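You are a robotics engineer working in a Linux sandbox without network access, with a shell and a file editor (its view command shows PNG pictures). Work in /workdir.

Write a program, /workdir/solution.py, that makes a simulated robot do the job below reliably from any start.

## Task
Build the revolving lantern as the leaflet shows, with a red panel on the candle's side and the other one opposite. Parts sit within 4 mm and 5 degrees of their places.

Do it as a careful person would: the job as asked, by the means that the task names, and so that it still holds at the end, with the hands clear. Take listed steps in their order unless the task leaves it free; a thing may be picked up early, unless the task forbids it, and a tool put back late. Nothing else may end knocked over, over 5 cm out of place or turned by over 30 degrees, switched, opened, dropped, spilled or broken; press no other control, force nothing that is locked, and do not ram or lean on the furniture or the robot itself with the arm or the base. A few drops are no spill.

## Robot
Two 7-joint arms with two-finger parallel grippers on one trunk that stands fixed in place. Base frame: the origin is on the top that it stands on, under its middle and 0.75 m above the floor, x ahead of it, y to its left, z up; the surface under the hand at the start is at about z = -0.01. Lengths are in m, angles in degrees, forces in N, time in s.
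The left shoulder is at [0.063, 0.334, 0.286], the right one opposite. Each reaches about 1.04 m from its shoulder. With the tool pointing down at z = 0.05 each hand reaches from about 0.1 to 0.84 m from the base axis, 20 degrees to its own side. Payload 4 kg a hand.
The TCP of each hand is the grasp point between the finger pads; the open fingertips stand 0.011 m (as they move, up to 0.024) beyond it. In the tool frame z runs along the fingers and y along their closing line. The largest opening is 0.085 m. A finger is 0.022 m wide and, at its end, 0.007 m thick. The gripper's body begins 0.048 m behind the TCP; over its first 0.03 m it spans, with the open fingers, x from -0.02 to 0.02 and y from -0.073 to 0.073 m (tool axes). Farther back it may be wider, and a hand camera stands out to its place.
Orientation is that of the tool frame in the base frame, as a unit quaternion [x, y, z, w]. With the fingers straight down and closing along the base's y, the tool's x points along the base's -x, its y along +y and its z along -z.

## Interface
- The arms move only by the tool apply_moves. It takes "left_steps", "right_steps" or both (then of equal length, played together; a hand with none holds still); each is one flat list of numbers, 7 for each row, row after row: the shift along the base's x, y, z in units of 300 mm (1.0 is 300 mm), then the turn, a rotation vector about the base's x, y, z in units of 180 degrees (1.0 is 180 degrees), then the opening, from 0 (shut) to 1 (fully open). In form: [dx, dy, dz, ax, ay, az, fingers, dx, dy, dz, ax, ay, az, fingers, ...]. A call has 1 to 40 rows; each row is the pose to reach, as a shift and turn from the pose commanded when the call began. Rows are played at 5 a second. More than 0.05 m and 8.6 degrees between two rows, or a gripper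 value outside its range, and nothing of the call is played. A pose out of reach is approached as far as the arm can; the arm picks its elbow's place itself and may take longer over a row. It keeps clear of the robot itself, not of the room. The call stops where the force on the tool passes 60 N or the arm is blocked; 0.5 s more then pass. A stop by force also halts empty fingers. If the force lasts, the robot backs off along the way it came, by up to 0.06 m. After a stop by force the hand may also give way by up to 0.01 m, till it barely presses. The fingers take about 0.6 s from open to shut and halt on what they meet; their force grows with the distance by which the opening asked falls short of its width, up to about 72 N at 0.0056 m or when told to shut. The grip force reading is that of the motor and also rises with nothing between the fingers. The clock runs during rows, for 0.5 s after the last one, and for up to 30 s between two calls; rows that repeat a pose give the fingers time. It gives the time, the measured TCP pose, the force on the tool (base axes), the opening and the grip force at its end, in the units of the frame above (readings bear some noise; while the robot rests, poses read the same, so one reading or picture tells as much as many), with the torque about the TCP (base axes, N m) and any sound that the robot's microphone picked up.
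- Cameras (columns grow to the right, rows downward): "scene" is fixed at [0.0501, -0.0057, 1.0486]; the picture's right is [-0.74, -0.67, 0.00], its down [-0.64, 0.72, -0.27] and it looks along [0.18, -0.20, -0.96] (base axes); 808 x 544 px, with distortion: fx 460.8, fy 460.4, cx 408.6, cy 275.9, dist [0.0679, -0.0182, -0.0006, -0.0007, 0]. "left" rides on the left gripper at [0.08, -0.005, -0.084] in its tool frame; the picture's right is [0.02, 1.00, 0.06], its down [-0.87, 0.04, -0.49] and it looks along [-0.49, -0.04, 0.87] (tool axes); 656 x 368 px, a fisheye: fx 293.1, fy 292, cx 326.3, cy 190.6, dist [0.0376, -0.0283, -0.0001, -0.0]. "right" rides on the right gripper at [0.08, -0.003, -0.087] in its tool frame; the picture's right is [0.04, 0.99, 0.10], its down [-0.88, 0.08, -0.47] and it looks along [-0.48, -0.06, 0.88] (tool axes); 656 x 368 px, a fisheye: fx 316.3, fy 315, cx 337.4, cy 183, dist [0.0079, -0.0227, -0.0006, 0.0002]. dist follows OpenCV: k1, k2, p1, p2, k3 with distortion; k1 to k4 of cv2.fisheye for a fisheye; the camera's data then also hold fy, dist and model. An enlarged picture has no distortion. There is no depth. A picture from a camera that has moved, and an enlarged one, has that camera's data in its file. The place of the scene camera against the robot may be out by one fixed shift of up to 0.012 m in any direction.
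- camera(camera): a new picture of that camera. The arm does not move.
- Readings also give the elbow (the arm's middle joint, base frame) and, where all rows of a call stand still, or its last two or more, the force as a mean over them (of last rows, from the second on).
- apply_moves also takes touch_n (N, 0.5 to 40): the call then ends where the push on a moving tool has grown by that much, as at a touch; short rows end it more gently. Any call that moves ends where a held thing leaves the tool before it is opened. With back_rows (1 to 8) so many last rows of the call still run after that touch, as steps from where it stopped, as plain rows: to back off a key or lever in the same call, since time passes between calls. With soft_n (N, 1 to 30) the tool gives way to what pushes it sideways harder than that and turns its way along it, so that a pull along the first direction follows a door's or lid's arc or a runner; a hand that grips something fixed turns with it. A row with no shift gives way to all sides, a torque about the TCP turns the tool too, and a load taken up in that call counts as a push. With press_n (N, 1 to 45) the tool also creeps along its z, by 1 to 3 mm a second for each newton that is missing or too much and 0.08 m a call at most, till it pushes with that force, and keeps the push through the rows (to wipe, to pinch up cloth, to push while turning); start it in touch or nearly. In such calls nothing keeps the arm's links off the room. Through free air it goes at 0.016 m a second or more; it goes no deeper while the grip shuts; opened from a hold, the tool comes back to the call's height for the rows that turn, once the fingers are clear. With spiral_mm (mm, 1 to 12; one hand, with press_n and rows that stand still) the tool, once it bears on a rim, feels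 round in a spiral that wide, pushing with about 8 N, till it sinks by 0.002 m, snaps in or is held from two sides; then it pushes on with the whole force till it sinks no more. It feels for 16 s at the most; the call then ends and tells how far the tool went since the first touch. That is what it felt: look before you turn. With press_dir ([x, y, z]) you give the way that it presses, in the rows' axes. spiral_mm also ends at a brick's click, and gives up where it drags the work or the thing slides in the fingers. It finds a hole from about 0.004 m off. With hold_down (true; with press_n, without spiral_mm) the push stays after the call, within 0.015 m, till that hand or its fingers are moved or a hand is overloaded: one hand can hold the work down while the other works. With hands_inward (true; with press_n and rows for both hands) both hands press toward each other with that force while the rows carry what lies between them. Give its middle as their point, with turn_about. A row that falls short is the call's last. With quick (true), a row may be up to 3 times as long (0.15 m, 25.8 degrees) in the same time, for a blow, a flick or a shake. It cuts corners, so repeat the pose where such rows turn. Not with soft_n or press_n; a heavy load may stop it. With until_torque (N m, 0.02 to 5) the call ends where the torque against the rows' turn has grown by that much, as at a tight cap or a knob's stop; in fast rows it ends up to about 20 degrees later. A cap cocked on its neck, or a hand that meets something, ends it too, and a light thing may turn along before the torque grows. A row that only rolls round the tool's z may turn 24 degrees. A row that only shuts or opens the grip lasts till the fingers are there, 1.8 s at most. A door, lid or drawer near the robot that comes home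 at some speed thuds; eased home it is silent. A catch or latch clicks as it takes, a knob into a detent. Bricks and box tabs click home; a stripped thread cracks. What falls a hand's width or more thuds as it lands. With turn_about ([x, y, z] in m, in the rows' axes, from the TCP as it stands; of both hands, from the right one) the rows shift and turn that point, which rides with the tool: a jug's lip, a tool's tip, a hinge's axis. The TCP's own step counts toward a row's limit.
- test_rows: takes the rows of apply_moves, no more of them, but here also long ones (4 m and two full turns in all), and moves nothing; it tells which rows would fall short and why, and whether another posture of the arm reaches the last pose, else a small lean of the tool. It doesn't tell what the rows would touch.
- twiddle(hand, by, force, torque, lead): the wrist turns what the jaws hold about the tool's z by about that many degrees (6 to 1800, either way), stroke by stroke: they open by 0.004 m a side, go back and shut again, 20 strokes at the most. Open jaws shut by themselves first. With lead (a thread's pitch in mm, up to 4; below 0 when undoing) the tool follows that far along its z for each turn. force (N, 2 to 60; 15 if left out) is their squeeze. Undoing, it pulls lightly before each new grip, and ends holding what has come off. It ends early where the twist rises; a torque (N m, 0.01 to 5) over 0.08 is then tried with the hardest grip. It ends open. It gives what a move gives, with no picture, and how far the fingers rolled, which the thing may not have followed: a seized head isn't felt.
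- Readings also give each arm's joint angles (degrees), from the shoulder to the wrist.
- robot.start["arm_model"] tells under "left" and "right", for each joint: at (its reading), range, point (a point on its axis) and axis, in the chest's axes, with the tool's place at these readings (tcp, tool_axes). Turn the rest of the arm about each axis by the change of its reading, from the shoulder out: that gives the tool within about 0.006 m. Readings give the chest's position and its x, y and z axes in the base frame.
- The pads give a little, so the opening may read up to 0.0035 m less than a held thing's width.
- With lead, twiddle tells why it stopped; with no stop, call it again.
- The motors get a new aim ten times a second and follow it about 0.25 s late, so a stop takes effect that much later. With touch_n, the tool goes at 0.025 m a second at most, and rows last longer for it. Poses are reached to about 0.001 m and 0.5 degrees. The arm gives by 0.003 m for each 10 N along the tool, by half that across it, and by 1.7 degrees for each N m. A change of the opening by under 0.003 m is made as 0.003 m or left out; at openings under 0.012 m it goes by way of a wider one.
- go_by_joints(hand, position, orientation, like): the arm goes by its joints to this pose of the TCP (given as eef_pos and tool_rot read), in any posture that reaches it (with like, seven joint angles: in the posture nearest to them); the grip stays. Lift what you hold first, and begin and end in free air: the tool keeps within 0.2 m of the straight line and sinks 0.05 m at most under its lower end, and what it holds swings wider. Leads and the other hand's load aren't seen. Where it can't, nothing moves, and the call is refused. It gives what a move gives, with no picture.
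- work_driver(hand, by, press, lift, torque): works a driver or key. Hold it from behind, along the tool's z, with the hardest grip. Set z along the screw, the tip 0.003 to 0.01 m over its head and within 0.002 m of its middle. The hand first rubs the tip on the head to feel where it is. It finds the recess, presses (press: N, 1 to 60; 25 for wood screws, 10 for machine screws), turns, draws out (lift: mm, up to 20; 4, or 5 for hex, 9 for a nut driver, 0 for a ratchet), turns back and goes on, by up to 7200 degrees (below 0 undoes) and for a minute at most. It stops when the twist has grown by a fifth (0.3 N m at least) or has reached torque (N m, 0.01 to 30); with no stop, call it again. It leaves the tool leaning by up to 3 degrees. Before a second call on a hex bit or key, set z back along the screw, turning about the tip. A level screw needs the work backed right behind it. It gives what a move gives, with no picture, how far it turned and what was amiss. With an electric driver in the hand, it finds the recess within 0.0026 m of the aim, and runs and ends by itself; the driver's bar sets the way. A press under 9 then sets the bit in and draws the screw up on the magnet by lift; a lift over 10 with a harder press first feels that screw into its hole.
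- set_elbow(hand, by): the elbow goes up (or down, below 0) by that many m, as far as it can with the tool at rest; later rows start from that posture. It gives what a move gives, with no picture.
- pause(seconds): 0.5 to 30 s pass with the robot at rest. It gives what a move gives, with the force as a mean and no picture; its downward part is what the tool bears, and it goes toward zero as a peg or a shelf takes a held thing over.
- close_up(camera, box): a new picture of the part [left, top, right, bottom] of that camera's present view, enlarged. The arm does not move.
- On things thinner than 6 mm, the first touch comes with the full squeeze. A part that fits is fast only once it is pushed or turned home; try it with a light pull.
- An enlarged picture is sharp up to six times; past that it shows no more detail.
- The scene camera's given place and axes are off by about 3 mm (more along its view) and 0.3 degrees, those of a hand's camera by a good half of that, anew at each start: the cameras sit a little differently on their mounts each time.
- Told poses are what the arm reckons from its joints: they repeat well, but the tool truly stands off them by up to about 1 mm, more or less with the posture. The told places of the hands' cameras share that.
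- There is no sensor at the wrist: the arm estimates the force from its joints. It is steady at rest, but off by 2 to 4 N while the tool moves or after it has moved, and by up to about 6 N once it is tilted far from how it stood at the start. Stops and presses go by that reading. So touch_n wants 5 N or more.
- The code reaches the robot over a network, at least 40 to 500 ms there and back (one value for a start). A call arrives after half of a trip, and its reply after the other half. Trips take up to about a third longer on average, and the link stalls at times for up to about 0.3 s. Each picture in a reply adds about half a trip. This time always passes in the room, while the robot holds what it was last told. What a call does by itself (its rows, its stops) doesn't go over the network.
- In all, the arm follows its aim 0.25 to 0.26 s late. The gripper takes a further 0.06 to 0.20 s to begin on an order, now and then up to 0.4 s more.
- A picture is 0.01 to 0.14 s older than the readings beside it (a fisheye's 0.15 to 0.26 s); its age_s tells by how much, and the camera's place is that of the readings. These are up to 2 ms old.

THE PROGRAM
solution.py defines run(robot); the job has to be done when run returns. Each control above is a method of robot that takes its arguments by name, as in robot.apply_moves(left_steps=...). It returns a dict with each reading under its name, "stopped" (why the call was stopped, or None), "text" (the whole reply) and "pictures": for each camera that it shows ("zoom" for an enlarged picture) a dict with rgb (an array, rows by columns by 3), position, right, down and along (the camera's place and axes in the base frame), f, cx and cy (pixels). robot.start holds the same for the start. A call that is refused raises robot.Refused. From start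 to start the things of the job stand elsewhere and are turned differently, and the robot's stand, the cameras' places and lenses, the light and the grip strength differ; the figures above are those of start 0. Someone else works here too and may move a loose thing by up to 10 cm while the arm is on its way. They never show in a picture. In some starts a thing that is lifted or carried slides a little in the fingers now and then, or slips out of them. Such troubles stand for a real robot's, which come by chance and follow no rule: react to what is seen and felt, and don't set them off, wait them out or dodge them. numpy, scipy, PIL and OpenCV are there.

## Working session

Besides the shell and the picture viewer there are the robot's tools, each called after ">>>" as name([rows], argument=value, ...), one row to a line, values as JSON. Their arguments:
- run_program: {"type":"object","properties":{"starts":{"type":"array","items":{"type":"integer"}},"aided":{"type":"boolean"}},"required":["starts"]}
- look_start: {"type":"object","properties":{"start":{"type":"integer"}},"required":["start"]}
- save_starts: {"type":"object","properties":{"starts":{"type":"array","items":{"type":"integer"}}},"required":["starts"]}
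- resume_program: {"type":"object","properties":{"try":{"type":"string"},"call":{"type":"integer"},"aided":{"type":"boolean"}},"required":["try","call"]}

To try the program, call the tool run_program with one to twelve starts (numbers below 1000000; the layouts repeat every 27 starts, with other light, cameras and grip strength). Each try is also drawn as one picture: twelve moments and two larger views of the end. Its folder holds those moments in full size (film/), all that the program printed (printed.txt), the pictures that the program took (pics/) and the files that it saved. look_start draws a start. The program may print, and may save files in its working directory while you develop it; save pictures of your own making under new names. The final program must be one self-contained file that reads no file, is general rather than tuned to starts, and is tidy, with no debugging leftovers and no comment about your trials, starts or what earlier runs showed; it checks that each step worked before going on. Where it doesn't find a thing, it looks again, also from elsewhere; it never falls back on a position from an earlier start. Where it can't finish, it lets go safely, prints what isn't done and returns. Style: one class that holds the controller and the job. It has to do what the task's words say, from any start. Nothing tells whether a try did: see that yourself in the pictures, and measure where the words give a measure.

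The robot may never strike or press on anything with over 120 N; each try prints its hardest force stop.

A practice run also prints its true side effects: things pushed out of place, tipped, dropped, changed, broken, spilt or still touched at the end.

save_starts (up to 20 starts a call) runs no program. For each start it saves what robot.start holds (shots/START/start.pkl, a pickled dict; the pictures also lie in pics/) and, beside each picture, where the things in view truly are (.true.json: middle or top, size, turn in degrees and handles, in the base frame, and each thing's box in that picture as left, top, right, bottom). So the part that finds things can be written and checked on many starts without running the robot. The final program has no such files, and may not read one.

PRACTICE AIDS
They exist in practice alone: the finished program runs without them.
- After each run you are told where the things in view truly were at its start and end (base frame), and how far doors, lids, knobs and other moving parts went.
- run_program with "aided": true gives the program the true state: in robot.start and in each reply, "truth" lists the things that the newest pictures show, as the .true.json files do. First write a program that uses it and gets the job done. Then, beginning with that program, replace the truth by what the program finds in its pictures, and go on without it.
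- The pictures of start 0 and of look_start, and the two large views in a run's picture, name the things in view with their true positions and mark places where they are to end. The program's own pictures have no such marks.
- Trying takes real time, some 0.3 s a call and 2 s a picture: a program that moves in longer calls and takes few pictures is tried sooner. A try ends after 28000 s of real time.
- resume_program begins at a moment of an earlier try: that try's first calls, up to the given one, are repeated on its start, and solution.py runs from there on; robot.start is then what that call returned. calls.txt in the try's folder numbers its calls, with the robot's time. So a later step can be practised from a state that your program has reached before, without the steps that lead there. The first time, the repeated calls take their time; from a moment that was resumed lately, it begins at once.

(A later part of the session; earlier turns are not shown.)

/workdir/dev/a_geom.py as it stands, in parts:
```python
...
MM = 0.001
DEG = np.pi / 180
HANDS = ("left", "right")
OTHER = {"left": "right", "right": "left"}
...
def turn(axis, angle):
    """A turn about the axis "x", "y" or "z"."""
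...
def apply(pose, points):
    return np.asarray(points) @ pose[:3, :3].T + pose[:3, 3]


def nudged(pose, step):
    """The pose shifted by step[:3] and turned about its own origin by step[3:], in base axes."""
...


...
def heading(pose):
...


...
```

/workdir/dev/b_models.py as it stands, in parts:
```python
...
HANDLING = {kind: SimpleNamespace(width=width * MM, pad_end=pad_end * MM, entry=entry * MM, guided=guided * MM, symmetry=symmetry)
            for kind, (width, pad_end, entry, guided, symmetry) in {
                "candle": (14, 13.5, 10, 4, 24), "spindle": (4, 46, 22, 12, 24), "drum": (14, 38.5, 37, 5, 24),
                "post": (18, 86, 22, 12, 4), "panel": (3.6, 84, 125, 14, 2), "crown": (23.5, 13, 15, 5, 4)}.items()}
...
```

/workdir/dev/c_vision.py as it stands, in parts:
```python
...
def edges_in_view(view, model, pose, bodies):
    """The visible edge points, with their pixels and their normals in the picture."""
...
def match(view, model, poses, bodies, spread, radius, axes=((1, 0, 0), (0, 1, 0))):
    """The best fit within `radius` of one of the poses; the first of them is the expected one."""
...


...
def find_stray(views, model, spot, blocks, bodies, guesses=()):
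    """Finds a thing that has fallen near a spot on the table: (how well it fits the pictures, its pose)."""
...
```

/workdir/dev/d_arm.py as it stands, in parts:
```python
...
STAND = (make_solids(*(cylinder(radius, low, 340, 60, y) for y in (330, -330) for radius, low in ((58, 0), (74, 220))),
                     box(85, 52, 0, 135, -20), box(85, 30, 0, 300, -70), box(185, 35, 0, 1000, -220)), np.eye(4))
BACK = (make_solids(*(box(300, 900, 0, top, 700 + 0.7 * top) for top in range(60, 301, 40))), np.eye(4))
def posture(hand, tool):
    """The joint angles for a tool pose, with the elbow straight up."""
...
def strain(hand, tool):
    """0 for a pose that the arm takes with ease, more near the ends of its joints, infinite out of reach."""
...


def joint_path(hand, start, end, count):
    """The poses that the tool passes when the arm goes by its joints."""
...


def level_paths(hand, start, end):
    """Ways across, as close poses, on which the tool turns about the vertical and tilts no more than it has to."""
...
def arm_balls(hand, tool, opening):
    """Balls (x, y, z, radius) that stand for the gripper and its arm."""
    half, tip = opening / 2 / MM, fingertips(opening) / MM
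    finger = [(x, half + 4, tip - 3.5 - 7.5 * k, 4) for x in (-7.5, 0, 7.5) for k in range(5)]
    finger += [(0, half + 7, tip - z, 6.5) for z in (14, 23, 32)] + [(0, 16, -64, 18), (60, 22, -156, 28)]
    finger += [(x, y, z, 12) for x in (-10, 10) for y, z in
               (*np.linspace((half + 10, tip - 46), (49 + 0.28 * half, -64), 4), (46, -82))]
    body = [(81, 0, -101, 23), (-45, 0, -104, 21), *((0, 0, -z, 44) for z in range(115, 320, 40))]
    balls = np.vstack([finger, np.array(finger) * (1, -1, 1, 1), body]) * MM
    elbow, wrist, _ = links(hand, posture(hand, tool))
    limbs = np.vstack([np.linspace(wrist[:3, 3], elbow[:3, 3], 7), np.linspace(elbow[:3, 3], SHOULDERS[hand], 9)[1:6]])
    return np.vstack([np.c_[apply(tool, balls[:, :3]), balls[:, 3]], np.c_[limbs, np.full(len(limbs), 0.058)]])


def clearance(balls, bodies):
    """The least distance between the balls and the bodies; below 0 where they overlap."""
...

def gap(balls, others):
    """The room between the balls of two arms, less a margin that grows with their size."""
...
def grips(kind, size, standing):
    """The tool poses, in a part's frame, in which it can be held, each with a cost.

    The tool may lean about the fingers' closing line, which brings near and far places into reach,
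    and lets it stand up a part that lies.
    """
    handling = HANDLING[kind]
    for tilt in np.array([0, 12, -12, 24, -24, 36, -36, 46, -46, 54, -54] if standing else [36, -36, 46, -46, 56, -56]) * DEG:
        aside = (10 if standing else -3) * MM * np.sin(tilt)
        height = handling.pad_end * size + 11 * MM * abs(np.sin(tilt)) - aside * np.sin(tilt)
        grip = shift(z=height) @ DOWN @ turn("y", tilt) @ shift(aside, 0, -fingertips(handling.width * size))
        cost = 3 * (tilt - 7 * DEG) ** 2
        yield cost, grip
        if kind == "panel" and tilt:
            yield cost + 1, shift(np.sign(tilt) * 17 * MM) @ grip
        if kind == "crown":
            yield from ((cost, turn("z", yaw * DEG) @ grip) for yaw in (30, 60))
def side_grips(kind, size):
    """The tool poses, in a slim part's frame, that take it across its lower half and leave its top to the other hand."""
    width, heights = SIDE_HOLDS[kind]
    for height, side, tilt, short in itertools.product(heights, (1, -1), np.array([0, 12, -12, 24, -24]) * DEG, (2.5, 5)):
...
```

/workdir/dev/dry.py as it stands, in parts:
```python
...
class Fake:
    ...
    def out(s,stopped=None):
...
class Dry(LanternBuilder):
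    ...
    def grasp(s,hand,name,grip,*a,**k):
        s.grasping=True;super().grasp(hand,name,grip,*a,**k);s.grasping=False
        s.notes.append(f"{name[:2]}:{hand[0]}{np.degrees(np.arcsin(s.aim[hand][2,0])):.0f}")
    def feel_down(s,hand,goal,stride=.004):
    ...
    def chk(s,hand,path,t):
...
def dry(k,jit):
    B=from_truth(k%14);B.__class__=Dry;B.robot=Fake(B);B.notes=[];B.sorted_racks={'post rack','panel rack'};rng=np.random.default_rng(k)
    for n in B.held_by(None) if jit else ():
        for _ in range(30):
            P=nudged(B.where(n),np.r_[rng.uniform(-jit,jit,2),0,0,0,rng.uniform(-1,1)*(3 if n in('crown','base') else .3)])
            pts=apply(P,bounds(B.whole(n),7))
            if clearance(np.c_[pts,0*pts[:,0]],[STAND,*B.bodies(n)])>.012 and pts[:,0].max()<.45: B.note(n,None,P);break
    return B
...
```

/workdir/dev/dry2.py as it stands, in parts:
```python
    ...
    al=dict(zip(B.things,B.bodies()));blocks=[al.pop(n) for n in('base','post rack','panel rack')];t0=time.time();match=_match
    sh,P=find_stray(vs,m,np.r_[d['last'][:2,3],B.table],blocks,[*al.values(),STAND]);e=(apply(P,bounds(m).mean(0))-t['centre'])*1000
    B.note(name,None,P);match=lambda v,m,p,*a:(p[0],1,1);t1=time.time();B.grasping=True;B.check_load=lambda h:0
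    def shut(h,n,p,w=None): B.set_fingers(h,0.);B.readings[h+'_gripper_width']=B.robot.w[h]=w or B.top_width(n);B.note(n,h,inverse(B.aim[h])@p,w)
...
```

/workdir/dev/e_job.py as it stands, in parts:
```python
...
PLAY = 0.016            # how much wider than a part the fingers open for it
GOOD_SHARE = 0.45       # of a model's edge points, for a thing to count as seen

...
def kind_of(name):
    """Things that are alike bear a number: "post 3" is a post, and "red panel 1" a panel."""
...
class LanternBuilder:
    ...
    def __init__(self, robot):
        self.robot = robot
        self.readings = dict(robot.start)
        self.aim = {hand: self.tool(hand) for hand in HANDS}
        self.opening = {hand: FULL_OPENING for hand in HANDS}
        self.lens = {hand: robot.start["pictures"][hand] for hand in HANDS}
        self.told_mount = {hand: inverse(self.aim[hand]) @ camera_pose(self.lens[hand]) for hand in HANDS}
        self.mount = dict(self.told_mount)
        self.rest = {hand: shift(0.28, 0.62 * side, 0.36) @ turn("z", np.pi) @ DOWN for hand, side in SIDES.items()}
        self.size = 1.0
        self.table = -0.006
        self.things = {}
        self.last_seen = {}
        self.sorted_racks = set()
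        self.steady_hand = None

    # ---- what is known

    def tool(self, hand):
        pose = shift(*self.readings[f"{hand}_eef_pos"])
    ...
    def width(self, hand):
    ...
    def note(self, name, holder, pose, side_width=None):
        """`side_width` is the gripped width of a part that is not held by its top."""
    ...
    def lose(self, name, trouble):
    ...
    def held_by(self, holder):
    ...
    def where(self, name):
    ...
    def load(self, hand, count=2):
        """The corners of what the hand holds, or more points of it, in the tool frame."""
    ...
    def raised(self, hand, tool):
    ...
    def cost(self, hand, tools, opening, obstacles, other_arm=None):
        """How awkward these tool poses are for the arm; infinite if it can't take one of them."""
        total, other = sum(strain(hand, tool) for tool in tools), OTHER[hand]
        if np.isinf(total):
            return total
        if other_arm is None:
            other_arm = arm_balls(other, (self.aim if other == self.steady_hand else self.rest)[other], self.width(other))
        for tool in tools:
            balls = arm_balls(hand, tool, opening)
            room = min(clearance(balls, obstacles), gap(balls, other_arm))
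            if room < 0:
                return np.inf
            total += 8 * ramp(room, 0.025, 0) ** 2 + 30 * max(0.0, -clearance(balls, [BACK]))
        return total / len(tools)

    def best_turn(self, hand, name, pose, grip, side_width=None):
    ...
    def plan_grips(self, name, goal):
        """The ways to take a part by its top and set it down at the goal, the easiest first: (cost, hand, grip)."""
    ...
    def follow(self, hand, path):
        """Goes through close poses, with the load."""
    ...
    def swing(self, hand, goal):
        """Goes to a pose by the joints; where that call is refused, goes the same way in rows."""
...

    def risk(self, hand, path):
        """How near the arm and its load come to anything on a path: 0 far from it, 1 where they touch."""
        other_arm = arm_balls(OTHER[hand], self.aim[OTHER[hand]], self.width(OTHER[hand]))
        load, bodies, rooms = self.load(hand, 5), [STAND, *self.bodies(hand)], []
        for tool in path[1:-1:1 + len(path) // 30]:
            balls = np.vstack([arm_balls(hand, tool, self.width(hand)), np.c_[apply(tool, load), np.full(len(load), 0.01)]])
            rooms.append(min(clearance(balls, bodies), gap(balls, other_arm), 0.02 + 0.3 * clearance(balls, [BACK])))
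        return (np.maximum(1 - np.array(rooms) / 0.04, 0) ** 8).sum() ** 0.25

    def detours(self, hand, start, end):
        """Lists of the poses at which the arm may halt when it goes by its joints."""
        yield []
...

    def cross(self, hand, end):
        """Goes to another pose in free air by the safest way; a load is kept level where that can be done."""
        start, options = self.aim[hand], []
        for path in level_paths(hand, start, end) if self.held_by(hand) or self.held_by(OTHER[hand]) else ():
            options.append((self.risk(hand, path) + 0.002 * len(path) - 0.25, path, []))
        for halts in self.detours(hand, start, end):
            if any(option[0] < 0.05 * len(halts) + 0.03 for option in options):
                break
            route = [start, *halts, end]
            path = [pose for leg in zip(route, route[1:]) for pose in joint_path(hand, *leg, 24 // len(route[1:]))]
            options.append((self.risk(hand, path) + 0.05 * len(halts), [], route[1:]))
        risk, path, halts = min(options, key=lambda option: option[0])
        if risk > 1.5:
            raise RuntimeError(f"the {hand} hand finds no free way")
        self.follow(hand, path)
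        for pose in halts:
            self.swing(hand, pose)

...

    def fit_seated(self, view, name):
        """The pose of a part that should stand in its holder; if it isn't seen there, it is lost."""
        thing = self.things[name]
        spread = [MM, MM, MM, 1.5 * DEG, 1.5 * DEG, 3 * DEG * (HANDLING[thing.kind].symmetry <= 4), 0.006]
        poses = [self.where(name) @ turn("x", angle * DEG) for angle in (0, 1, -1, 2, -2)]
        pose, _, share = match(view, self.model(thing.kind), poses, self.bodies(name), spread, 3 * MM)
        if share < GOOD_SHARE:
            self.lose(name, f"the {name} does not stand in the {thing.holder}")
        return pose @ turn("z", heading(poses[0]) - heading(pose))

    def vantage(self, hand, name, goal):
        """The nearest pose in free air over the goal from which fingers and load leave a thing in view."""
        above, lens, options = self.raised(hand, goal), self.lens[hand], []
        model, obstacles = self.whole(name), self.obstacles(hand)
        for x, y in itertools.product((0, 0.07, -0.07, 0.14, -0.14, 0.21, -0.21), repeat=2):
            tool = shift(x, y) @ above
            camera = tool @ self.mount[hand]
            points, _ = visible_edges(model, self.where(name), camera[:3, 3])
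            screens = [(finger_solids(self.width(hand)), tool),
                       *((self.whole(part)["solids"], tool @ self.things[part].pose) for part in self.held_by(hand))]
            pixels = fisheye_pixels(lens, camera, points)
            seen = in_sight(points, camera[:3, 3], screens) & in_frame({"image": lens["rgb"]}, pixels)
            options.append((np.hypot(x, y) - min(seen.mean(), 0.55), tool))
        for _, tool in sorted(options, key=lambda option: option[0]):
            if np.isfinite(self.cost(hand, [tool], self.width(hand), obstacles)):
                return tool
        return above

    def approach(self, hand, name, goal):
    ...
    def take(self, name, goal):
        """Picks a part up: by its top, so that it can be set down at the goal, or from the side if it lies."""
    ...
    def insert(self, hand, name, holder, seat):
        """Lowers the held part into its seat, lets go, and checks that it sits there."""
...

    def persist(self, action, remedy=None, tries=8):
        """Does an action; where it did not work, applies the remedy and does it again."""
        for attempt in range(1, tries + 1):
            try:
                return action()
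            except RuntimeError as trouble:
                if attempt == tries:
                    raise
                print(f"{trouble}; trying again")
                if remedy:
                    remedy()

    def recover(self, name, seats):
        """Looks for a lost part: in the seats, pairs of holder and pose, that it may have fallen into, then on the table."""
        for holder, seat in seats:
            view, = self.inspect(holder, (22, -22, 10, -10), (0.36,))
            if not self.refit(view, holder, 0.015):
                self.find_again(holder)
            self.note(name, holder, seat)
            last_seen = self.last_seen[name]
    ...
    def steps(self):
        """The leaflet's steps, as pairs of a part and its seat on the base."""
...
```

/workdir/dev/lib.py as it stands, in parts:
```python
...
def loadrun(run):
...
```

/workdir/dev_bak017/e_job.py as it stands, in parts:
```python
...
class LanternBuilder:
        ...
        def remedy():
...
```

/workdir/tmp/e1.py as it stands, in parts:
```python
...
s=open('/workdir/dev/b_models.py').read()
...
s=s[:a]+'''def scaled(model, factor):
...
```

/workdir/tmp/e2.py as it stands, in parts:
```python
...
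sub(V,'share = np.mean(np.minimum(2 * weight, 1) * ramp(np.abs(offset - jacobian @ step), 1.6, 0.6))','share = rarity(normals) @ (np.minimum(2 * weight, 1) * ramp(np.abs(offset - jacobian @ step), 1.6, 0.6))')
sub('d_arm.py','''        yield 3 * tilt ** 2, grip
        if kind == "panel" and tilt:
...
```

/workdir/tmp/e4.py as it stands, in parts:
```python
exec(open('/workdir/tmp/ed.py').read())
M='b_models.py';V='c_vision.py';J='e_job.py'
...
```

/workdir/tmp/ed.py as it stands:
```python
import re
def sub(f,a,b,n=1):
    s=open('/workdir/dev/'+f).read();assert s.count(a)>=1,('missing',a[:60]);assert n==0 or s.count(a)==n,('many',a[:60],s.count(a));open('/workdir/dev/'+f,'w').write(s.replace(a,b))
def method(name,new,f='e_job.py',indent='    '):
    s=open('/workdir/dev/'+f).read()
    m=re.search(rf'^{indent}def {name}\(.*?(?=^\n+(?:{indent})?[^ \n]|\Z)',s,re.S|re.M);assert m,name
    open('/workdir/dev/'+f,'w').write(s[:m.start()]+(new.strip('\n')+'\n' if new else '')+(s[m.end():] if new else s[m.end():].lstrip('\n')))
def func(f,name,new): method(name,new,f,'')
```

View /workdir/tmp/a.png

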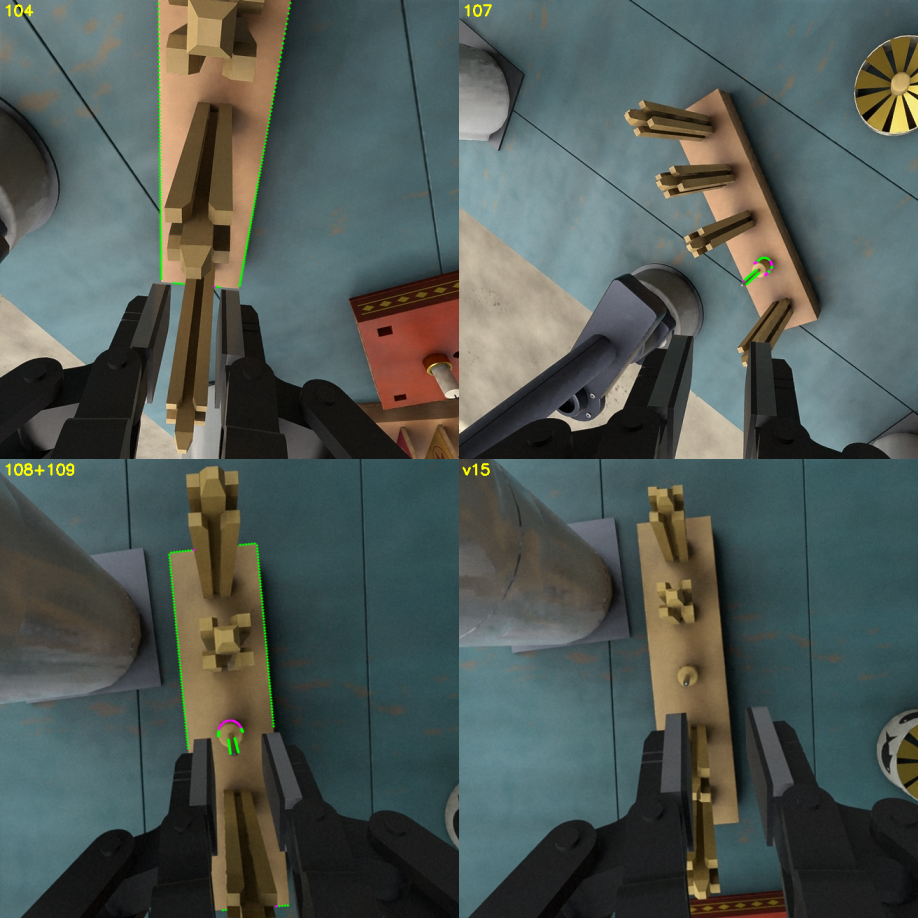

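```bash
cd /workdir && cat dev/plantest.py dev/lib.py tmp/mkstate.py; ls runs/021_start32/*.pkl; grep -n -B3 -A14 'fingers met' runs/021_start6/log.txt | cut -c1-200 | head -40; grep -h ' dq ' runs/021_*/log.txt | awk '{print $2, $NF}' | sort -k2 -n | tail -8
```

```text
exec(open('/workdir/dev/lib.py').read())
def from_truth(k,jit=0,rng=None):
    st=pickle.load(open(f'/workdir/shots/{k}/start.pkl','rb'))
    B=LanternBuilder(SimpleNamespace(start=st))
    T=[]
    for f in glob.glob(f'/workdir/shots/{k}/pics/*.true.json'):
        for t in json.load(open(f))['things']:
            if not any(u['name']==t['name'] and u['centre']==t['centre'] for u in T): T.append(t)
    g=lambda n:[t for t in T if t['name']==n]
    b=g('lantern base')[0];B.size=b['size'][0]/0.15;B.table=b['foot_top_z'][0]
    for n,tn,dy in(('base','lantern base',-90),('post rack','post rack',0),('panel rack','panel rack',0),('crown','lantern crown',0),('drum','fish drum',0),('candle','short candle',0)):
        if g(tn): t=g(tn)[0];B.note(n,None,shift(*t['centre'][:2],B.table)@turn('z',(t['yaw']+dy)*DEG))
    if 'post rack' not in B.things:
        P=np.array(sorted([t['centre'] for t in g('lantern post')+g('spindle')],key=lambda c:c[1]));d=P[-1]-P[0]
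        B.note('post rack',None,shift(*P.mean(0)[:2],B.table)@turn('z',np.arctan2(d[1],d[0])))
    if 'panel rack' not in B.things:
        P=g('red panel')+g('yellow panel')
        if P: B.note('panel rack',None,shift(*np.mean([t['centre'] for t in P],0)[:2],B.table)@turn('z',P[0]['yaw']*DEG))
    rack=B.where('post rack');seats=sorted(B.rack_seats('post rack'),key=lambda s:-(rack@s)[1,3])
    sp=g('spindle');i=int(np.argmin([np.linalg.norm((rack@s)[:2,3]-sp[0]['centre'][:2]) for s in seats])) if sp else 2
    B.note('spindle','post rack',seats.pop(i))
    for n,s in enumerate(seats,1): B.note(f'post {n}','post rack',s)
    if 'panel rack' in B.things:
        for n,s in zip(('red panel 1','yellow panel 1','yellow panel 2','red panel 2'),B.rack_seats('panel rack')): B.note(n,'panel rack',s)
    return B
if __name__=='__main__':
  for k in (map(int,sys.argv[1:]) if sys.argv[1:] else range(14)):
    B=from_truth(k);out=[];t0=time.time()
    for name,seat in B.steps():
        if name not in B.things: out.append('?');continue
        try:
            pl=B.plan_grips(name,B.where('base')@seat);c,h,G=pl[0]
            out.append(f'{name[:2]}:{h[0]}{np.degrees(np.arcsin(G[2,0])):.0f}/{c:.1f}')
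            if name=='post 4':
                h,G,br=B.plan_bracing(name,pl);out.append(f'[{h[0]}{np.degrees(np.arcsin(G[2,0])):.0f}]')
        except RuntimeError as e: out.append('FAIL '+str(e))
        B.note(name,'base',seat)
    print(k,' '.join(out),round(time.time()-t0))
import pickle,json,glob,os,sys,time
for _f in sorted(glob.glob('/workdir/dev/[a-z]_*.py')): exec(compile(open(_f).read(),_f,'exec'))
np.set_printoptions(precision=3,suppress=True,linewidth=170)
def campose(p):
    C=np.eye(4);C[:3,:3]=Rotation.from_matrix(np.array([p['right'],p['down'],p['along']]).T).as_matrix();C[:3,3]=p['position'];return C
def loadx(run,name):
    p=pickle.load(open(f'/workdir/runs/{run}/log.pkl','rb'))[name]
    p['rgb']=cv2.imread(f'/workdir/runs/{run}/{name}.png')[:,:,::-1]
    v=make_view(p,campose(p));v['raw']=p;v['rgb']=p['rgb'];return v
def draw(view,items,up=1):
    im=cv2.resize(np.ascontiguousarray(view['rgb'][:,:,::-1]),None,fx=up,fy=up,interpolation=cv2.INTER_CUBIC)
    for model,pose,bodies in items:
        pts,px,n=edges_in_view(view,model,pose,bodies)
        if not len(px): continue
        o,w=edge_offsets(view,px,n,2.0)
        for p,oo,ww in zip(px,o,w):
            cv2.circle(im,tuple(np.rint(((p+0.5)*up-0.5)*8).astype(int)),9,(0,255,0) if abs(oo)<1.1 and ww>0.25 else (255,0,255),-1,cv2.LINE_AA,3)
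    return im
def rectify(view,plane,x0,x1,y0,y1,res):
    xs=np.arange(x0,x1,res);ys=np.arange(y1,y0,-res)
    X,Y=np.meshgrid(xs,ys)
    px=project(view,apply(plane,np.dstack([X,Y,0*X])*MM))
    return cv2.remap(np.ascontiguousarray(view['rgb'][:,:,::-1]),px.astype(np.float32),None,cv2.INTER_CUBIC)
def scan(view,pose,k,a,b,thr=2.5):
    "edge places along the line a->b (nominal mm)"
    a=np.array(a,float);b=np.array(b,float)
    n=int(np.linalg.norm(np.diff(project(view,apply(pose,np.array([a,b])*MM*k)),axis=0))*4)
    P=a+(b-a)*np.linspace(0,1,n)[:,None];px=project(view,apply(pose,P*MM*k));t=unit(px[-1]-px[0])[::-1]*(1,-1)
    pr=np.mean([cv2.remap(view['image'],(px+s*t)[None].astype(np.float32),None,cv2.INTER_LINEAR)[0] for s in range(-3,4)],0)
    from scipy.ndimage import gaussian_filter1d as g
    s=np.linalg.norm(g(pr,2.5,axis=0,order=1),axis=1)*4;ax=np.argmax(abs(b-a))
    return ' '.join(f'{P[i,ax]:.2f}({s[i]:.0f})' for i in range(1,n-1) if s[i]>thr and s[i]>=s[i-1] and s[i]>s[i+1])
def tile(ims,c,sc=1):
    ims=[cv2.resize(i,None,fx=sc,fy=sc,interpolation=cv2.INTER_AREA) for i in ims]
    h=max(i.shape[0] for i in ims);w=max(i.shape[1] for i in ims)
    ims=[cv2.copyMakeBorder(i,0,h-i.shape[0],0,w-i.shape[1],0) for i in ims]
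    while len(ims)%c: ims.append(np.zeros_like(ims[0]))
    return np.vstack([np.hstack(ims[i:i+c]) for i in range(0,len(ims),c)])
def loadrun(run):
    L=pickle.load(open(f'/workdir/runs/{run}/log.pkl','rb'));L['run']=run;return L
def getview(L,i):
    v=dict(L['views'][i]);v['rgb']=cv2.imread(f"/workdir/runs/{L['run']}/v{i}.png")[:,:,::-1]
    v['image']=make_view(dict(rgb=v['rgb'],f=1,cx=0,cy=0),None)['image'];return v
TN={'base':'lantern base','post rack':'post rack','panel rack':'panel rack','crown':'lantern crown','drum':'fish drum','candle':'short candle'}
def blank():
    return LanternBuilder(SimpleNamespace(start=pickle.load(open('/workdir/shots/0/start.pkl','rb'))))
import sys,base64,zlib
print("    import base64,zlib;B.__dict__.update(pickle.loads(zlib.decompress(base64.b64decode(%r))))"%base64.b64encode(zlib.compress(open(sys.argv[1],'rb').read())))
runs/021_start32/log.pkl
runs/021_start32/state_33.pkl
runs/021_start32/state_60.pkl
373- 878.0    fit#260 v77 refit panel rack share 0.95 size 0.999 d [ 0.1 -0.4 -0.2] [ 0.1 -0.1  0. ]
374- 879.3    fit#261 v77 fit_seated yellow panel 1 share 0.91 size 0.999 d [-0.3  0.  -0.2] [ 0.   0.1 -0.1]
375- 881.1   feel_down left <146.0 -307.3 114.5 y88.4 t-46.0> -> 0.0348 w 0.02 g 0.0 F [0.1, -0.4, 2.1] e [0. 0. 0. 0. 0. 0.]
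376: 881.9  ! grasp the fingers met something on the way to the yellow panel 1
377: 881.9  ! take the fingers met something on the way to the yellow panel 1
378- 881.9   set_fingers left 0.0198 -> None w 0.02 g 0.1 F [0.2, -0.6, 2.0] e [ 1.1  0.5  1.6  0.  -0.1 -0. ]
379- 892.3   swing left <280.0 620.0 360.0 y-0.0 t-0.0> -> None q [-48.9, 6.9, 5.0, 89.3, -0.7, 83.8, 53.9] dq 5
380- 899.0   swing left <205.1 -221.8 214.2 y88.4 t-46.0> -> None q [63.5, 23.0, -2.2, 118.1, -102.3, 18.1, -57.6] dq 2
381- 900.1    fit#262 v78 refit panel rack share 0.94 size 0.997 d [ 0.   0.2 -0.4] [ 0.1 -0.  -0. ]
382- 904.6    fit#263 v79 refit panel rack share 0.95 size 0.999 d [-0.1 -0.3 -0.2] [ 0.1 -0.1  0. ]
383- 905.9    fit#264 v79 fit_seated yellow panel 1 share 0.91 size 0.999 d [-0.4  0.  -0.3] [-0.1  0.1 -0.1]
384- 909.3   feel_down left <145.9 -307.2 114.4 y88.4 t-46.1> -> 0.0003 w 0.02 g 0.0 F [-1.3, 0.8, 2.7] e [ 1.1  0.2  0.3 -0.1 -0.3 -0.1]
385- 910.9   set_fingers left 0.0000 -> None w 0.0036 g 88.2 F [-1.2, 0.1, 2.4] e [ 0.7  0.2  0.4 -0.1 -0.2  0. ]
386- 910.9   grasp left yellow panel 1 <12.3 -0.0 113.0 y-0.0 t-46.0> -> None 
387- 912.5   take yellow panel 1 <318.0 -63.6 27.0 y13.5 t0.0> -> None 
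388- 921.7   swing left <225.1 -231.6 316.6 y-8.6 t-3.2> -> None q [65.4, 25.8, -0.8, 75.6, -15.9, 62.2, -53.0] dq 1
389- 925.9   swing left <262.5 -158.2 321.2 y-92.6 t-0.8> -> None q [73.3, 27.5, -2.0, 69.0, 13.5, 80.5, 15.8] dq 2
390- 929.4   swing left <236.1 -136.5 310.5 y-166.5 t-46.0> -> None q [92.9, 32.7, -2.5, 78.8, 44.5, 87.8, 61.8] dq 2
391- 930.5    fit#265 v80 fit_held yellow panel 1 share 0.90 size 0.999 d [-0.   0.1 -0.1] [ 0.  0. -0.]
follow 35
follow 35
follow 36
follow 37
follow 44
follow 49
follow 51
follow 52
```

```bash
cd /workdir && grep -h ' dq ' runs/021_*/log.txt | awk '$NF>22' | cut -c1-200; cat > tmp/t32.py <<'E'
exec(open('/workdir/dev/dry.py').read().split("\nif __name__")[0])
B=dry(0,0);S=pickle.load(open(sys.argv[1],'rb'));B.__dict__.update(S)
for h in HANDS: B.robot.P[h]=B.aim[h];B.robot.w[h]=B.opening[h]
B.readings.update(B.robot.out())
name=sys.argv[2];seat=dict(B.steps())[name]
for c,h,G in B.plan_grips(name,B.where('base')@seat)[:8]:
    T=B.where(name)@G;print(round(c,2),h,round(heading(T)/DEG),round(np.degrees(np.arcsin(T[2,0]))))
_r=Dry.risk
def risk(s,hand,path):
    r=_r(s,hand,path);n=len(s.notes);s.chk(hand,path,'x');print(round(r,2),len(path),s.notes[n:]);del s.notes[n:];return r
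B.take(name,B.where('base')@seat);Dry.risk=risk
B.insert(B.things[name].holder,name,'base',seat);print(B.notes)
E
python3 tmp/t32.py runs/021_start32/state_60.pkl spindle 2>&1 | grep -v '^ '
```

```text
 350.1   follow right . -> None q [41.7, -14.5, 19.3, 113.9, -0.3, 90.8, -25.7] dq 26
 450.4   swing right <115.7 -82.1 222.1 y84.9 t-0.0> -> None q [49.3, -0.3, -27.2, 124.1, -0.3, 56.1, 8.5] dq 28
 562.7   follow left . -> None q [-5.7, 6.9, -35.7, 124.8, -36.6, 59.1, -62.6] dq 36
 653.7   follow right . -> None q [8.7, -4.9, -29.0, 110.0, -2.3, 74.2, 140.7] dq 32
 708.6   follow right . -> None q [-15.1, -5.2, -22.3, 111.5, -14.7, 71.9, 84.8] dq 25
 774.5   follow right . -> None q [16.0, 0.8, -43.8, 110.0, 11.6, 90.8, 26.5] dq 44
 835.8   follow right . -> None q [-16.3, 27.8, -35.3, 86.0, 2.7, 105.0, -22.6] dq 35
 900.3   follow right . -> None q [-34.5, -4.9, -29.0, 126.0, -13.5, 65.7, 130.2] dq 32
 127.3   follow right . -> None q [108.4, 10.9, 28.8, 116.2, 23.3, 55.4, -101.3] dq 29
 240.6   follow left . -> None q [27.9, 5.8, -24.2, 112.5, -11.0, 62.9, 95.6] dq 24
 290.4   follow left . -> None q [42.6, 21.7, -37.2, 82.2, 1.0, 81.2, -84.9] dq 37
 334.8   follow left . -> None q [54.2, 18.5, -23.6, 83.9, 19.6, 78.2, -87.0] dq 24
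 381.3   follow left . -> None q [61.4, 1.6, -26.3, 103.2, 13.1, 76.8, -97.9] dq 26
 617.5   follow right . -> None q [48.1, 3.4, -26.6, 105.0, 1.7, 71.8, 22.4] dq 27
 714.0   follow right . -> None q [49.8, 14.1, -24.6, 93.2, 5.9, 74.1, 111.9] dq 25
 139.3   follow left . -> None q [-5.3, 7.6, -34.9, 116.9, -8.8, 58.6, 102.0] dq 35
 214.8   follow right . -> None q [22.9, -6.6, 26.0, 122.7, -3.9, 73.7, 149.3] dq 28
 383.4   follow right . -> None q [31.5, -11.0, 21.0, 110.8, 4.3, 79.5, -17.0] dq 26
 467.8   follow right . -> None q [7.3, -8.9, -24.4, 113.6, -4.0, 74.7, 144.9] dq 30
 626.8   follow right . -> None q [20.6, 7.8, -49.4, 105.9, 11.8, 92.7, 12.1] dq 49
 682.6   follow right . -> None q [-22.1, 15.0, -52.2, 111.9, 1.3, 64.0, -65.0] dq 52
 231.4   swing left <166.8 -32.4 287.2 y-176.2 t13.7> -> None q [29.7, 1.3, -24.9, 116.6, -30.3, 51.0, 135.7] dq 25
 737.3   follow right . -> None q [-20.1, -7.2, -44.1, 111.4, -3.2, 61.8, -9.5] dq 51
 987.3   follow right . -> None q [-11.5, 0.6, -27.5, 121.9, -12.9, 51.8, 65.1] dq 28
5.73 left -16 -46
6.06 left -16 -36
8.67 left -16 -54
9.1 right 149 46
9.47 right 149 54
10.01 right -31 -46
10.28 right -31 -54
4.95 30 ['x[ 44 -45 245 240]']
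3.8 30 ['x[ 52 -37 247 234]']
2.52 30 ['x[ 59 -29 252 210]']
8.03 30 ['x[ 51 -59 249 247]']
5.63 24 ['x[ 43 -46 231 238]']
6.98 24 ['x[ 49 -62 200 234]']
7.28 24 ['x[ 62 -65 202 237]']
6.9 24 ['x[ 58 -57 177 195]']
7.11 24 ['x[ 62 -59 177 227]']
8.18 24 ['x[ 59 -67 146 210]']
8.41 24 ['x[ 64 -68 146 223]']
9.19 24 ['x[ 58 -78 122 128]']
9.58 24 ['x[ 62 -81 121 174]']
6.76 24 ['x[ 53 -59 191 230]']
6.96 24 ['x[ 65 -59 197 236]']
7.14 24 ['x[ 58 -66 186 173]']
7.47 24 ['x[ 66 -68 189 210]']
9.14 24 ['x[ 61 -78 126 178]']
8.48 24 ['x[ 64 -75 122  97]']
4.74 24 ['x[ 52 -47 238 174]']
Traceback (most recent call last):
RuntimeError: the left hand finds no free way
```

```bash
cd /workdir && cat >> tmp/t32.py <<'E'
E
python3 - <<'E' 2>&1 | grep -v '^ ' | head -60
s=open('/workdir/tmp/t32.py').read()
import sys;sys.argv=['','/workdir/runs/021_start32/state_60.pkl','spindle']
s=s.replace("del s.notes[n:];return r","del s.notes[n:];[print(np.rint(T[:3,3]*1000),np.rint(posture(hand,T)/DEG),round(clearance(arm_balls(hand,T,0),[STAND])*1000)) for T in path[::4]+path[-1:]];raise SystemExit")
exec(s)
E
```

```text
5.73 left -16 -46
6.06 left -16 -36
8.67 left -16 -54
9.1 right 149 46
9.47 right 149 54
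10.01 right -31 -46
10.28 right -31 -54
4.95 30 ['x[ 44 -45 245 240]']
[207. 349. 285.] [ -7.  16.   0. 112.   7.  98.   7.] 40
[190. 326. 285.] [-23.  13.   0. 116.   9.  97.  10.] 34
[174. 303. 285.] [-41.  11.   0. 119.  10.  96.  11.] 22
[158. 280. 285.] [-59.   9.   0. 121.  11.  95.  12.] 16
[142. 257. 285.] [-77.   8.   0. 122.  12.  95.  13.] 17
[126. 235. 285.] [-94.   8.   0. 122.  14.  94.  14.] 16
[110. 212. 285.] [-110.    8.    0.  122.   16.   93.   17.] -45
[ 94. 189. 285.] [-124.    8.    0.  123.   20.   92.   21.] -9
[ 90. 183. 285.] [-127.    7.    0.  123.   21.   91.   22.] 3
```

```bash
cd /workdir && python3 - <<'E'
exec(open('tmp/ed.py').read())
sub('d_arm.py','''    finger += [(0, half + 7, tip - z, 6.5) for z in (14, 23, 32)] + [(0, 16, -64, 18), (60, 22, -156, 28)]
    finger += [(x, y, z, 12) for x in (-10, 10) for y, z in
               (*np.linspace((half + 10, tip - 46), (49 + 0.28 * half, -64), 4), (46, -82))]
''','''    finger += [(0, half + 7, tip - z, 6.5) for z in (14, 23, 32)] + [(60, 22, -156, 28)]
    finger += [(x, y, z, 7) for x in (-13, 0, 13) for y, z in np.linspace((half + 8, tip - 45), (13, -70), 5)]
    finger += [(x, y, z, 12) for x in (-7, 7) for y, z in
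               (*np.linspace((half + 16, tip - 47), (49 + 0.28 * half, -64), 4), (46, -82))]
''')
sub('d_arm.py','''for yaw in (30, 60))
def side''','''for yaw in (30, 60))


def side''')
method('risk','''
    def risk(self, hand, path):
        """How near the arm and its load come to anything on a path: 0 far from it, over BLOCKED where they run into it."""
        other_arm = arm_balls(OTHER[hand], self.aim[OTHER[hand]], self.width(OTHER[hand]))
        load, bodies, rooms = self.load(hand, 5), [STAND, *self.bodies(hand)], []
        for tool in (path[0], path[-1], *path[1:-1:1 + len(path) // 36]):
            balls = np.vstack([arm_balls(hand, tool, self.width(hand)), np.c_[apply(tool, load), np.full(len(load), 0.01)]])
            rooms.append(min(clearance(balls, bodies), gap(balls, other_arm), 0.02 + 0.3 * clearance(balls, [BACK])))
        nearness = np.maximum(1 - np.array(rooms) / min(0.04, 0.01 + max(0, min(rooms[:2]))), 0) ** 2
        return nearness.max() - nearness[:2].max() + BLOCKED * (min(rooms) < min(0, *rooms[:2]) - MM)
''')
method('detours','''
    def detour(self, hand, start, end):
        """A safe way by the joints, found by shifting the poses at which the arm halts: (risk, halts)."""
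        best = (self.risk(hand, joint_path(hand, start, end, 30)), [])
        for trial in range(200):
            if best[0] < 0.1 + 0.004 * trial:
                break
            count = 1 + (trial % 3 == 2)
            halts = best[1] if len(best[1]) == count and trial % 2 else joint_path(hand, start, end, count + 2)[1:-1]
            halts = [self.raised(hand, nudged(pose, self.random.normal((0.02, 0, 0.02, 0, 0, 0), (0.07, 0.07, 0.05, 0.2, 0.2, 0.3))))
                     for pose in halts]
            if np.isfinite(sum(strain(hand, pose) for pose in halts)):
                route = [start, *halts, end]
                path = [pose for leg in zip(route, route[1:]) for pose in joint_path(hand, *leg, 34 // (count + 1))]
                best = min(best, (self.risk(hand, path) + 0.04 * count, halts), key=lambda option: option[0])
        return best
''')
method('cross','''
    def cross(self, hand, end):
        """Goes to another pose in free air by a safe way; a load is kept level where that can be done."""
        start, loaded = self.aim[hand], self.held_by(hand) or self.held_by(OTHER[hand])
        ways = [(self.risk(hand, path) + 0.002 * len(path), path) for path in level_paths(hand, start, end)] if loaded else []
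        risk, path = min(ways, key=lambda way: way[0], default=(np.inf, None))
        if risk < 0.5:
            self.follow(hand, path)
            return
        risk, halts = self.detour(hand, start, end)
        if risk >= BLOCKED:
            raise RuntimeError(f"the {hand} hand finds no free way")
        for pose in (*halts, end):
            self.swing(hand, pose)
''')
sub('e_job.py','''GOOD_SHARE = 0.45 ''','''BLOCKED = 10            # the risk of a path that runs into something
GOOD_SHARE = 0.45 ''')
sub('e_job.py','''        self.steady_hand = None

''','''        self.steady_hand = None
        self.random = np.random.default_rng(0)
        self.variety = 0

''')
sub('e_job.py','''        return total / len(tools)
''','''        return total / len(tools) + self.variety * self.random.random()
''')
sub('e_job.py','''        """How awkward these tool poses are for the arm; infinite if it can't take one of them."""''','''        """How awkward these tool poses are for the arm, give or take `variety`; infinite if it can't take one of them."""''')
sub('e_job.py','''            options.append((np.hypot(x, y) - min(seen.mean(), 0.55), tool))
        for _, tool in sorted(options, key=lambda option: option[0]):
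            if np.isfinite(self.cost(hand, [tool], self.width(hand), obstacles)):
                return tool
        return above
''','''            effort = np.hypot(x, y) + 0.04 * self.cost(hand, [tool, (tool + above) / 2], self.width(hand), obstacles)
            options.append((effort - min(seen.mean(), 0.55), tool))
        return min((1, above), *options, key=lambda option: option[0])[1]
''')
method('fit_seated','''
    def fit_seated(self, view, name):
        """The pose of a part that should stand in its holder; if its place is in view without it, it is lost."""
        thing, model, bodies = self.things[name], self.model(kind_of(name)), self.bodies(name)
        if len(edges_in_view(view, model, self.where(name), bodies)[0]) < 25:
            return self.where(name)
        spread = [MM, MM, MM, 1.5 * DEG, 1.5 * DEG, 3 * DEG * (HANDLING[thing.kind].symmetry <= 4), 0.006]
        poses = [self.where(name) @ turn("x", angle * DEG) for angle in (0, 1, -1, 2, -2)]
        pose, _, share = match(view, model, poses, bodies, spread, 3 * MM)
        if share < GOOD_SHARE:
            self.lose(name, f"the {name} does not stand in the {thing.holder}")
        return pose @ turn("z", heading(poses[0]) - heading(pose))
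''')
method('persist','''
    def persist(self, action, remedy=None, tries=8):
        """Does an action; where it did not work, applies the remedy and does it again, in other ways if a trouble recurs."""
        troubles = []
        try:
            while True:
                try:
                    return action()
                except RuntimeError as trouble:
                    self.variety = 4 * troubles.count(str(trouble))
                    troubles.append(str(trouble))
                    if len(troubles) == tries:
                        raise
                    print(f"{trouble}; trying again")
                    if remedy:
                        remedy()
        finally:
            self.variety = 0
''')
E
python3 - <<'E'
exec(open('/workdir/dev/lib.py').read())
import collections
C=collections.defaultdict(list)
for d in sorted(glob.glob('/workdir/runs/021_*')):
    L=loadrun(d.split('/')[-1])
    for f in L['fits']:
        if f['tag']=='fit_seated':
            v=dict(L['views'][f['view']],image=np.zeros((656,656)))
            C[kind_of(f['name'])].append((len(edges_in_view(v,f['model'],f['p0'],f['args'][1])[0]),round(float(f['res'][2]),2)))
for k,v in C.items(): print(k,sorted(set(v))[:14])
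E
```

```text
candle [(99, 0.81), (99, 0.85), (99, 0.87), (99, 0.92), (99, 0.95), (99, 0.97)]
spindle [(0, 0.0), (50, 0.9), (62, 0.76), (88, 0.88), (96, 0.61), (98, 0.61), (98, 0.63), (98, 0.66), (99, 0.6), (99, 0.62), (99, 0.63), (99, 0.64), (99, 0.67), (99, 0.68)]
drum [(141, 0.82), (142, 0.86), (143, 0.84), (145, 0.86), (168, 0.08)]
post [(83, 0.86), (122, 0.89), (132, 0.81), (136, 0.79), (137, 0.84), (137, 0.88), (137, 0.89), (137, 0.92), (137, 0.93), (137, 0.96), (137, 0.97), (138, 0.68), (138, 0.87), (138, 0.89)]
panel [(46, 0.98), (58, 0.98), (64, 0.99), (71, 0.93), (71, 0.95), (82, 0.92), (88, 0.83), (88, 0.86), (88, 0.96), (88, 0.98), (94, 1.0), (95, 0.99), (96, 0.9), (96, 1.0)]
crown [(347, 0.84), (348, 0.81), (394, 0.82), (400, 0.81), (416, 0.19)]
```

```bash
cd /workdir && export OMP_NUM_THREADS=1 OPENBLAS_NUM_THREADS=1 && python3 - <<'E'
exec(open('tmp/ed.py').read())
sub('e_job.py','if risk < 0.5:','if risk < 0.35:')
sub('dry.py',"    for n in B.held_by(None) if jit else ():\n","""    if jit:
        f=rng.uniform(.93,1.075)/B.size;B.size*=f;dz=rng.uniform(-.012,.002)-B.table;B.table+=dz
        for t in B.things.values():
            t.pose=t.pose.copy()
            if t.holder: t.pose[:3,3]*=f
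            else: t.pose[2,3]+=dz
    for n in B.held_by(None) if jit else ():
""")
sub('dry.py','''        s.notes.append(f"{name[:2]}:{hand[0]}{np.degrees(np.arcsin(s.aim[hand][2,0])):.0f}")''','''        if abs(s.aim[hand][2,0])>.5: s.notes.append(f"{name[:2]}:{hand[0]}{np.degrees(np.arcsin(s.aim[hand][2,0])):.0f}")''')
E
(timeout 560 python3 dev/dry.py 0 14 0.01 > tmp/d1.txt 2>&1 & timeout 560 python3 dev/dry.py 14 14 0.05 > tmp/d2.txt 2>&1; wait; cat tmp/d1.txt tmp/d2.txt)
```

```text
0 re:r-36 (J) 33
1 J[ 48  12  67 239] L[ 46  12  47 271] 32
2 po:r36 35
3 re:r-36 37
4 36
5 sp:l-46 J[ 70   8 157  40] po:r36 L[ 55   8  56 165] 30
6 ye:r-36 re:r-36 35
7 34
8 re:r-36 32
9 po:r36 35
10 34
11 33
12 33
13 32
14 re:r-36 (J) 34
15 J[ 44  12  31 282] 31
16 36
17 re:r-36 38
18 36
19 sp:l-36 J[118   8 176  32] po:r46 L[ 67   8  89 169] 30
20 re:r-46 34
21 re:r-36 36
22 po:r-36 re:r-36 (J) 33
23 po:r36 35
24 ye:r-36 J[ 99   9 124  12] L[ 51  10  20 205] 34
25 (J) 32
26 J[ 50  10  66 216] L[ 47  12  31 278] 33
27 sp:l-36 32
```

```bash
cd /workdir && export OMP_NUM_THREADS=1 OPENBLAS_NUM_THREADS=1 && cat dev/drops.py; ls runs | grep 018; python3 - <<'E'
exec(open('tmp/ed.py').read())
sub('dry2.py',"    sh,P=find_stray(vs,m,np.r_[d['last'][:2,3],B.table],blocks,[*al.values(),STAND]);","""    cf=f"/workdir/tmp/c_{L['run']}_{d['views'][0]}.pkl"
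    if not os.path.exists(cf): pickle.dump(find_stray(vs,m,np.r_[d['last'][:2,3],B.table],blocks,[*al.values(),STAND]),open(cf,'wb'))
    sh,P=pickle.load(open(cf,'rb'));""")
sub('dry2.py',"    B.note(name,None,P);match","    if abs(e).max()>8 or (sys.argv[2:] and sys.argv[2] not in name): continue\n    B.note(name,None,P);match")
E
(timeout 560 python3 dev/dry2.py '018_start2*' > tmp/d1.txt 2>&1 & timeout 560 python3 dev/dry2.py '018_start3*' > tmp/d2.txt 2>&1; wait; cat tmp/d1.txt tmp/d2.txt)
```

```text
exec(open('/workdir/dev/lib.py').read())
def dropped(pat='018*'):
    for r in sorted(glob.glob('/workdir/runs/'+pat)):
        L=loadrun(os.path.basename(r))
        for d in L['drops']:
            n=d['name'];key=n[:-2] if n[-1].isdigit() else n
            old=[t['centre'] for v in L['views'][:d['views'][0]] for t in v['truth'] or [] if t['name'].endswith(key)]
            new=[t for i in d['views'] for t in L['views'][i]['truth'] if t['name'].endswith(key)]
            ds=[min(np.linalg.norm(np.subtract(t['centre'],o)) for o in old) for t in new]
            yield L,d,(new[int(np.argmax(ds))] if max(ds,default=0)>0.004 else None)
if __name__=='__main__':
  ims=[]
  for L,d,t in dropped():
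    if t is None: print(L['run'],d['name'],'home');continue
    v=getview(L,d['views'][0]);c=project(v,np.array(t['centre']));h=int(v['f']*0.11/0.55)
    im=cv2.getRectSubPix(draw(v,[]),(2*h,2*h),tuple(c));im=cv2.resize(im,(180,180),interpolation=cv2.INTER_AREA)
    cv2.putText(im,f"{L['run'][-2:]} {d['name'][:5]} t{t.get('tilt')}",(2,12),0,0.42,(255,255,255),1);cv2.circle(im,(90,90),2,(0,255,0),-1);ims.append((kind_of(d['name']),im))
  ims.sort(key=lambda p:p[0]);cv2.imwrite('/workdir/tmp/a.png',tile([i for _,i in ims],7))
018_start27
018_start30
018_start33
018_start34
018_start37
018_start40
27 candle 0.56 [-0. -3. -0.] 90 90 4 1 FAIL no hand can carry the candle to its place
27 drum 0.80 [ 1. -2. -0.] 0 0 5 4
27 yellow panel 2 0.89 [ 1. -1. -1.] 105 105 4 5 J[106  12 564 139] side
27 crown 1.06 [ 2. -1.  0.] 0 0 7 2
30 candle 0.69 [ 0. -3.  0.] 90 90 3 10 side
30 drum 0.77 [-2. -2. -1.] 0 0 4 5
30 post 2 0.77 [ 2.  0. -0.] 90 90 5 0 FAIL no hand can carry the post 2 to its place
30 yellow panel 2 0.83 [ 2. -0.  2.] 77 77 5 4 side
30 crown 1.03 [ 0. -1. -1.] 0 0 6 1
33 candle 0.76 [ 1.  0. -0.] 90 89 4 8 side
33 drum 0.81 [ 0.  0. -0.] 0 0 5 4
33 post 2 0.83 [ 2.  2. -0.] 90 90 5 3 side FAIL no hand gets a view
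33 yellow panel 2 0.91 [-0.  1. -5.] 94 96 4 3 J[167   8 408  47] side (J) J[ 37  11 334 101] (J)
33 crown 1.06 [-1. -0. -0.] 0 0 7 2
34 candle 0.56 [ 0. -1.  0.] 90 90 4 7 side
34 drum 0.88 [-0.  0. -0.] 0 0 4 5
34 post 2 0.61 [ 0. -1. -5.] 0 1 5 1
34 post 3 0.68 [-1.  1. -0.] 90 90 5 4 side
34 yellow panel 2 0.81 [-2. -1.  1.] 98 105 5 3 side
34 crown 0.87 [-0. -1.  0.] 10 10 7 2
37 candle 0.69 [ 0.  2. -0.] 90 90 3 7 side
37 spindle 0.59 [ 1. -1. -1.] 90 90 4 3 side (J) FAIL no hand gets a view
37 drum 0.82 [ 0. -3. -1.] 0 0 4 5
37 post 2 0.67 [ 0. -2. -5.] 0 0 5 1
37 yellow panel 2 0.80 [-0.  1.  1.] 105 104 4 5 J[107  11 564 171] side
37 red panel 1 0.81 [ 0. -1.  4.] 71 72 5 0 FAIL no finger gets under the red panel 1
```

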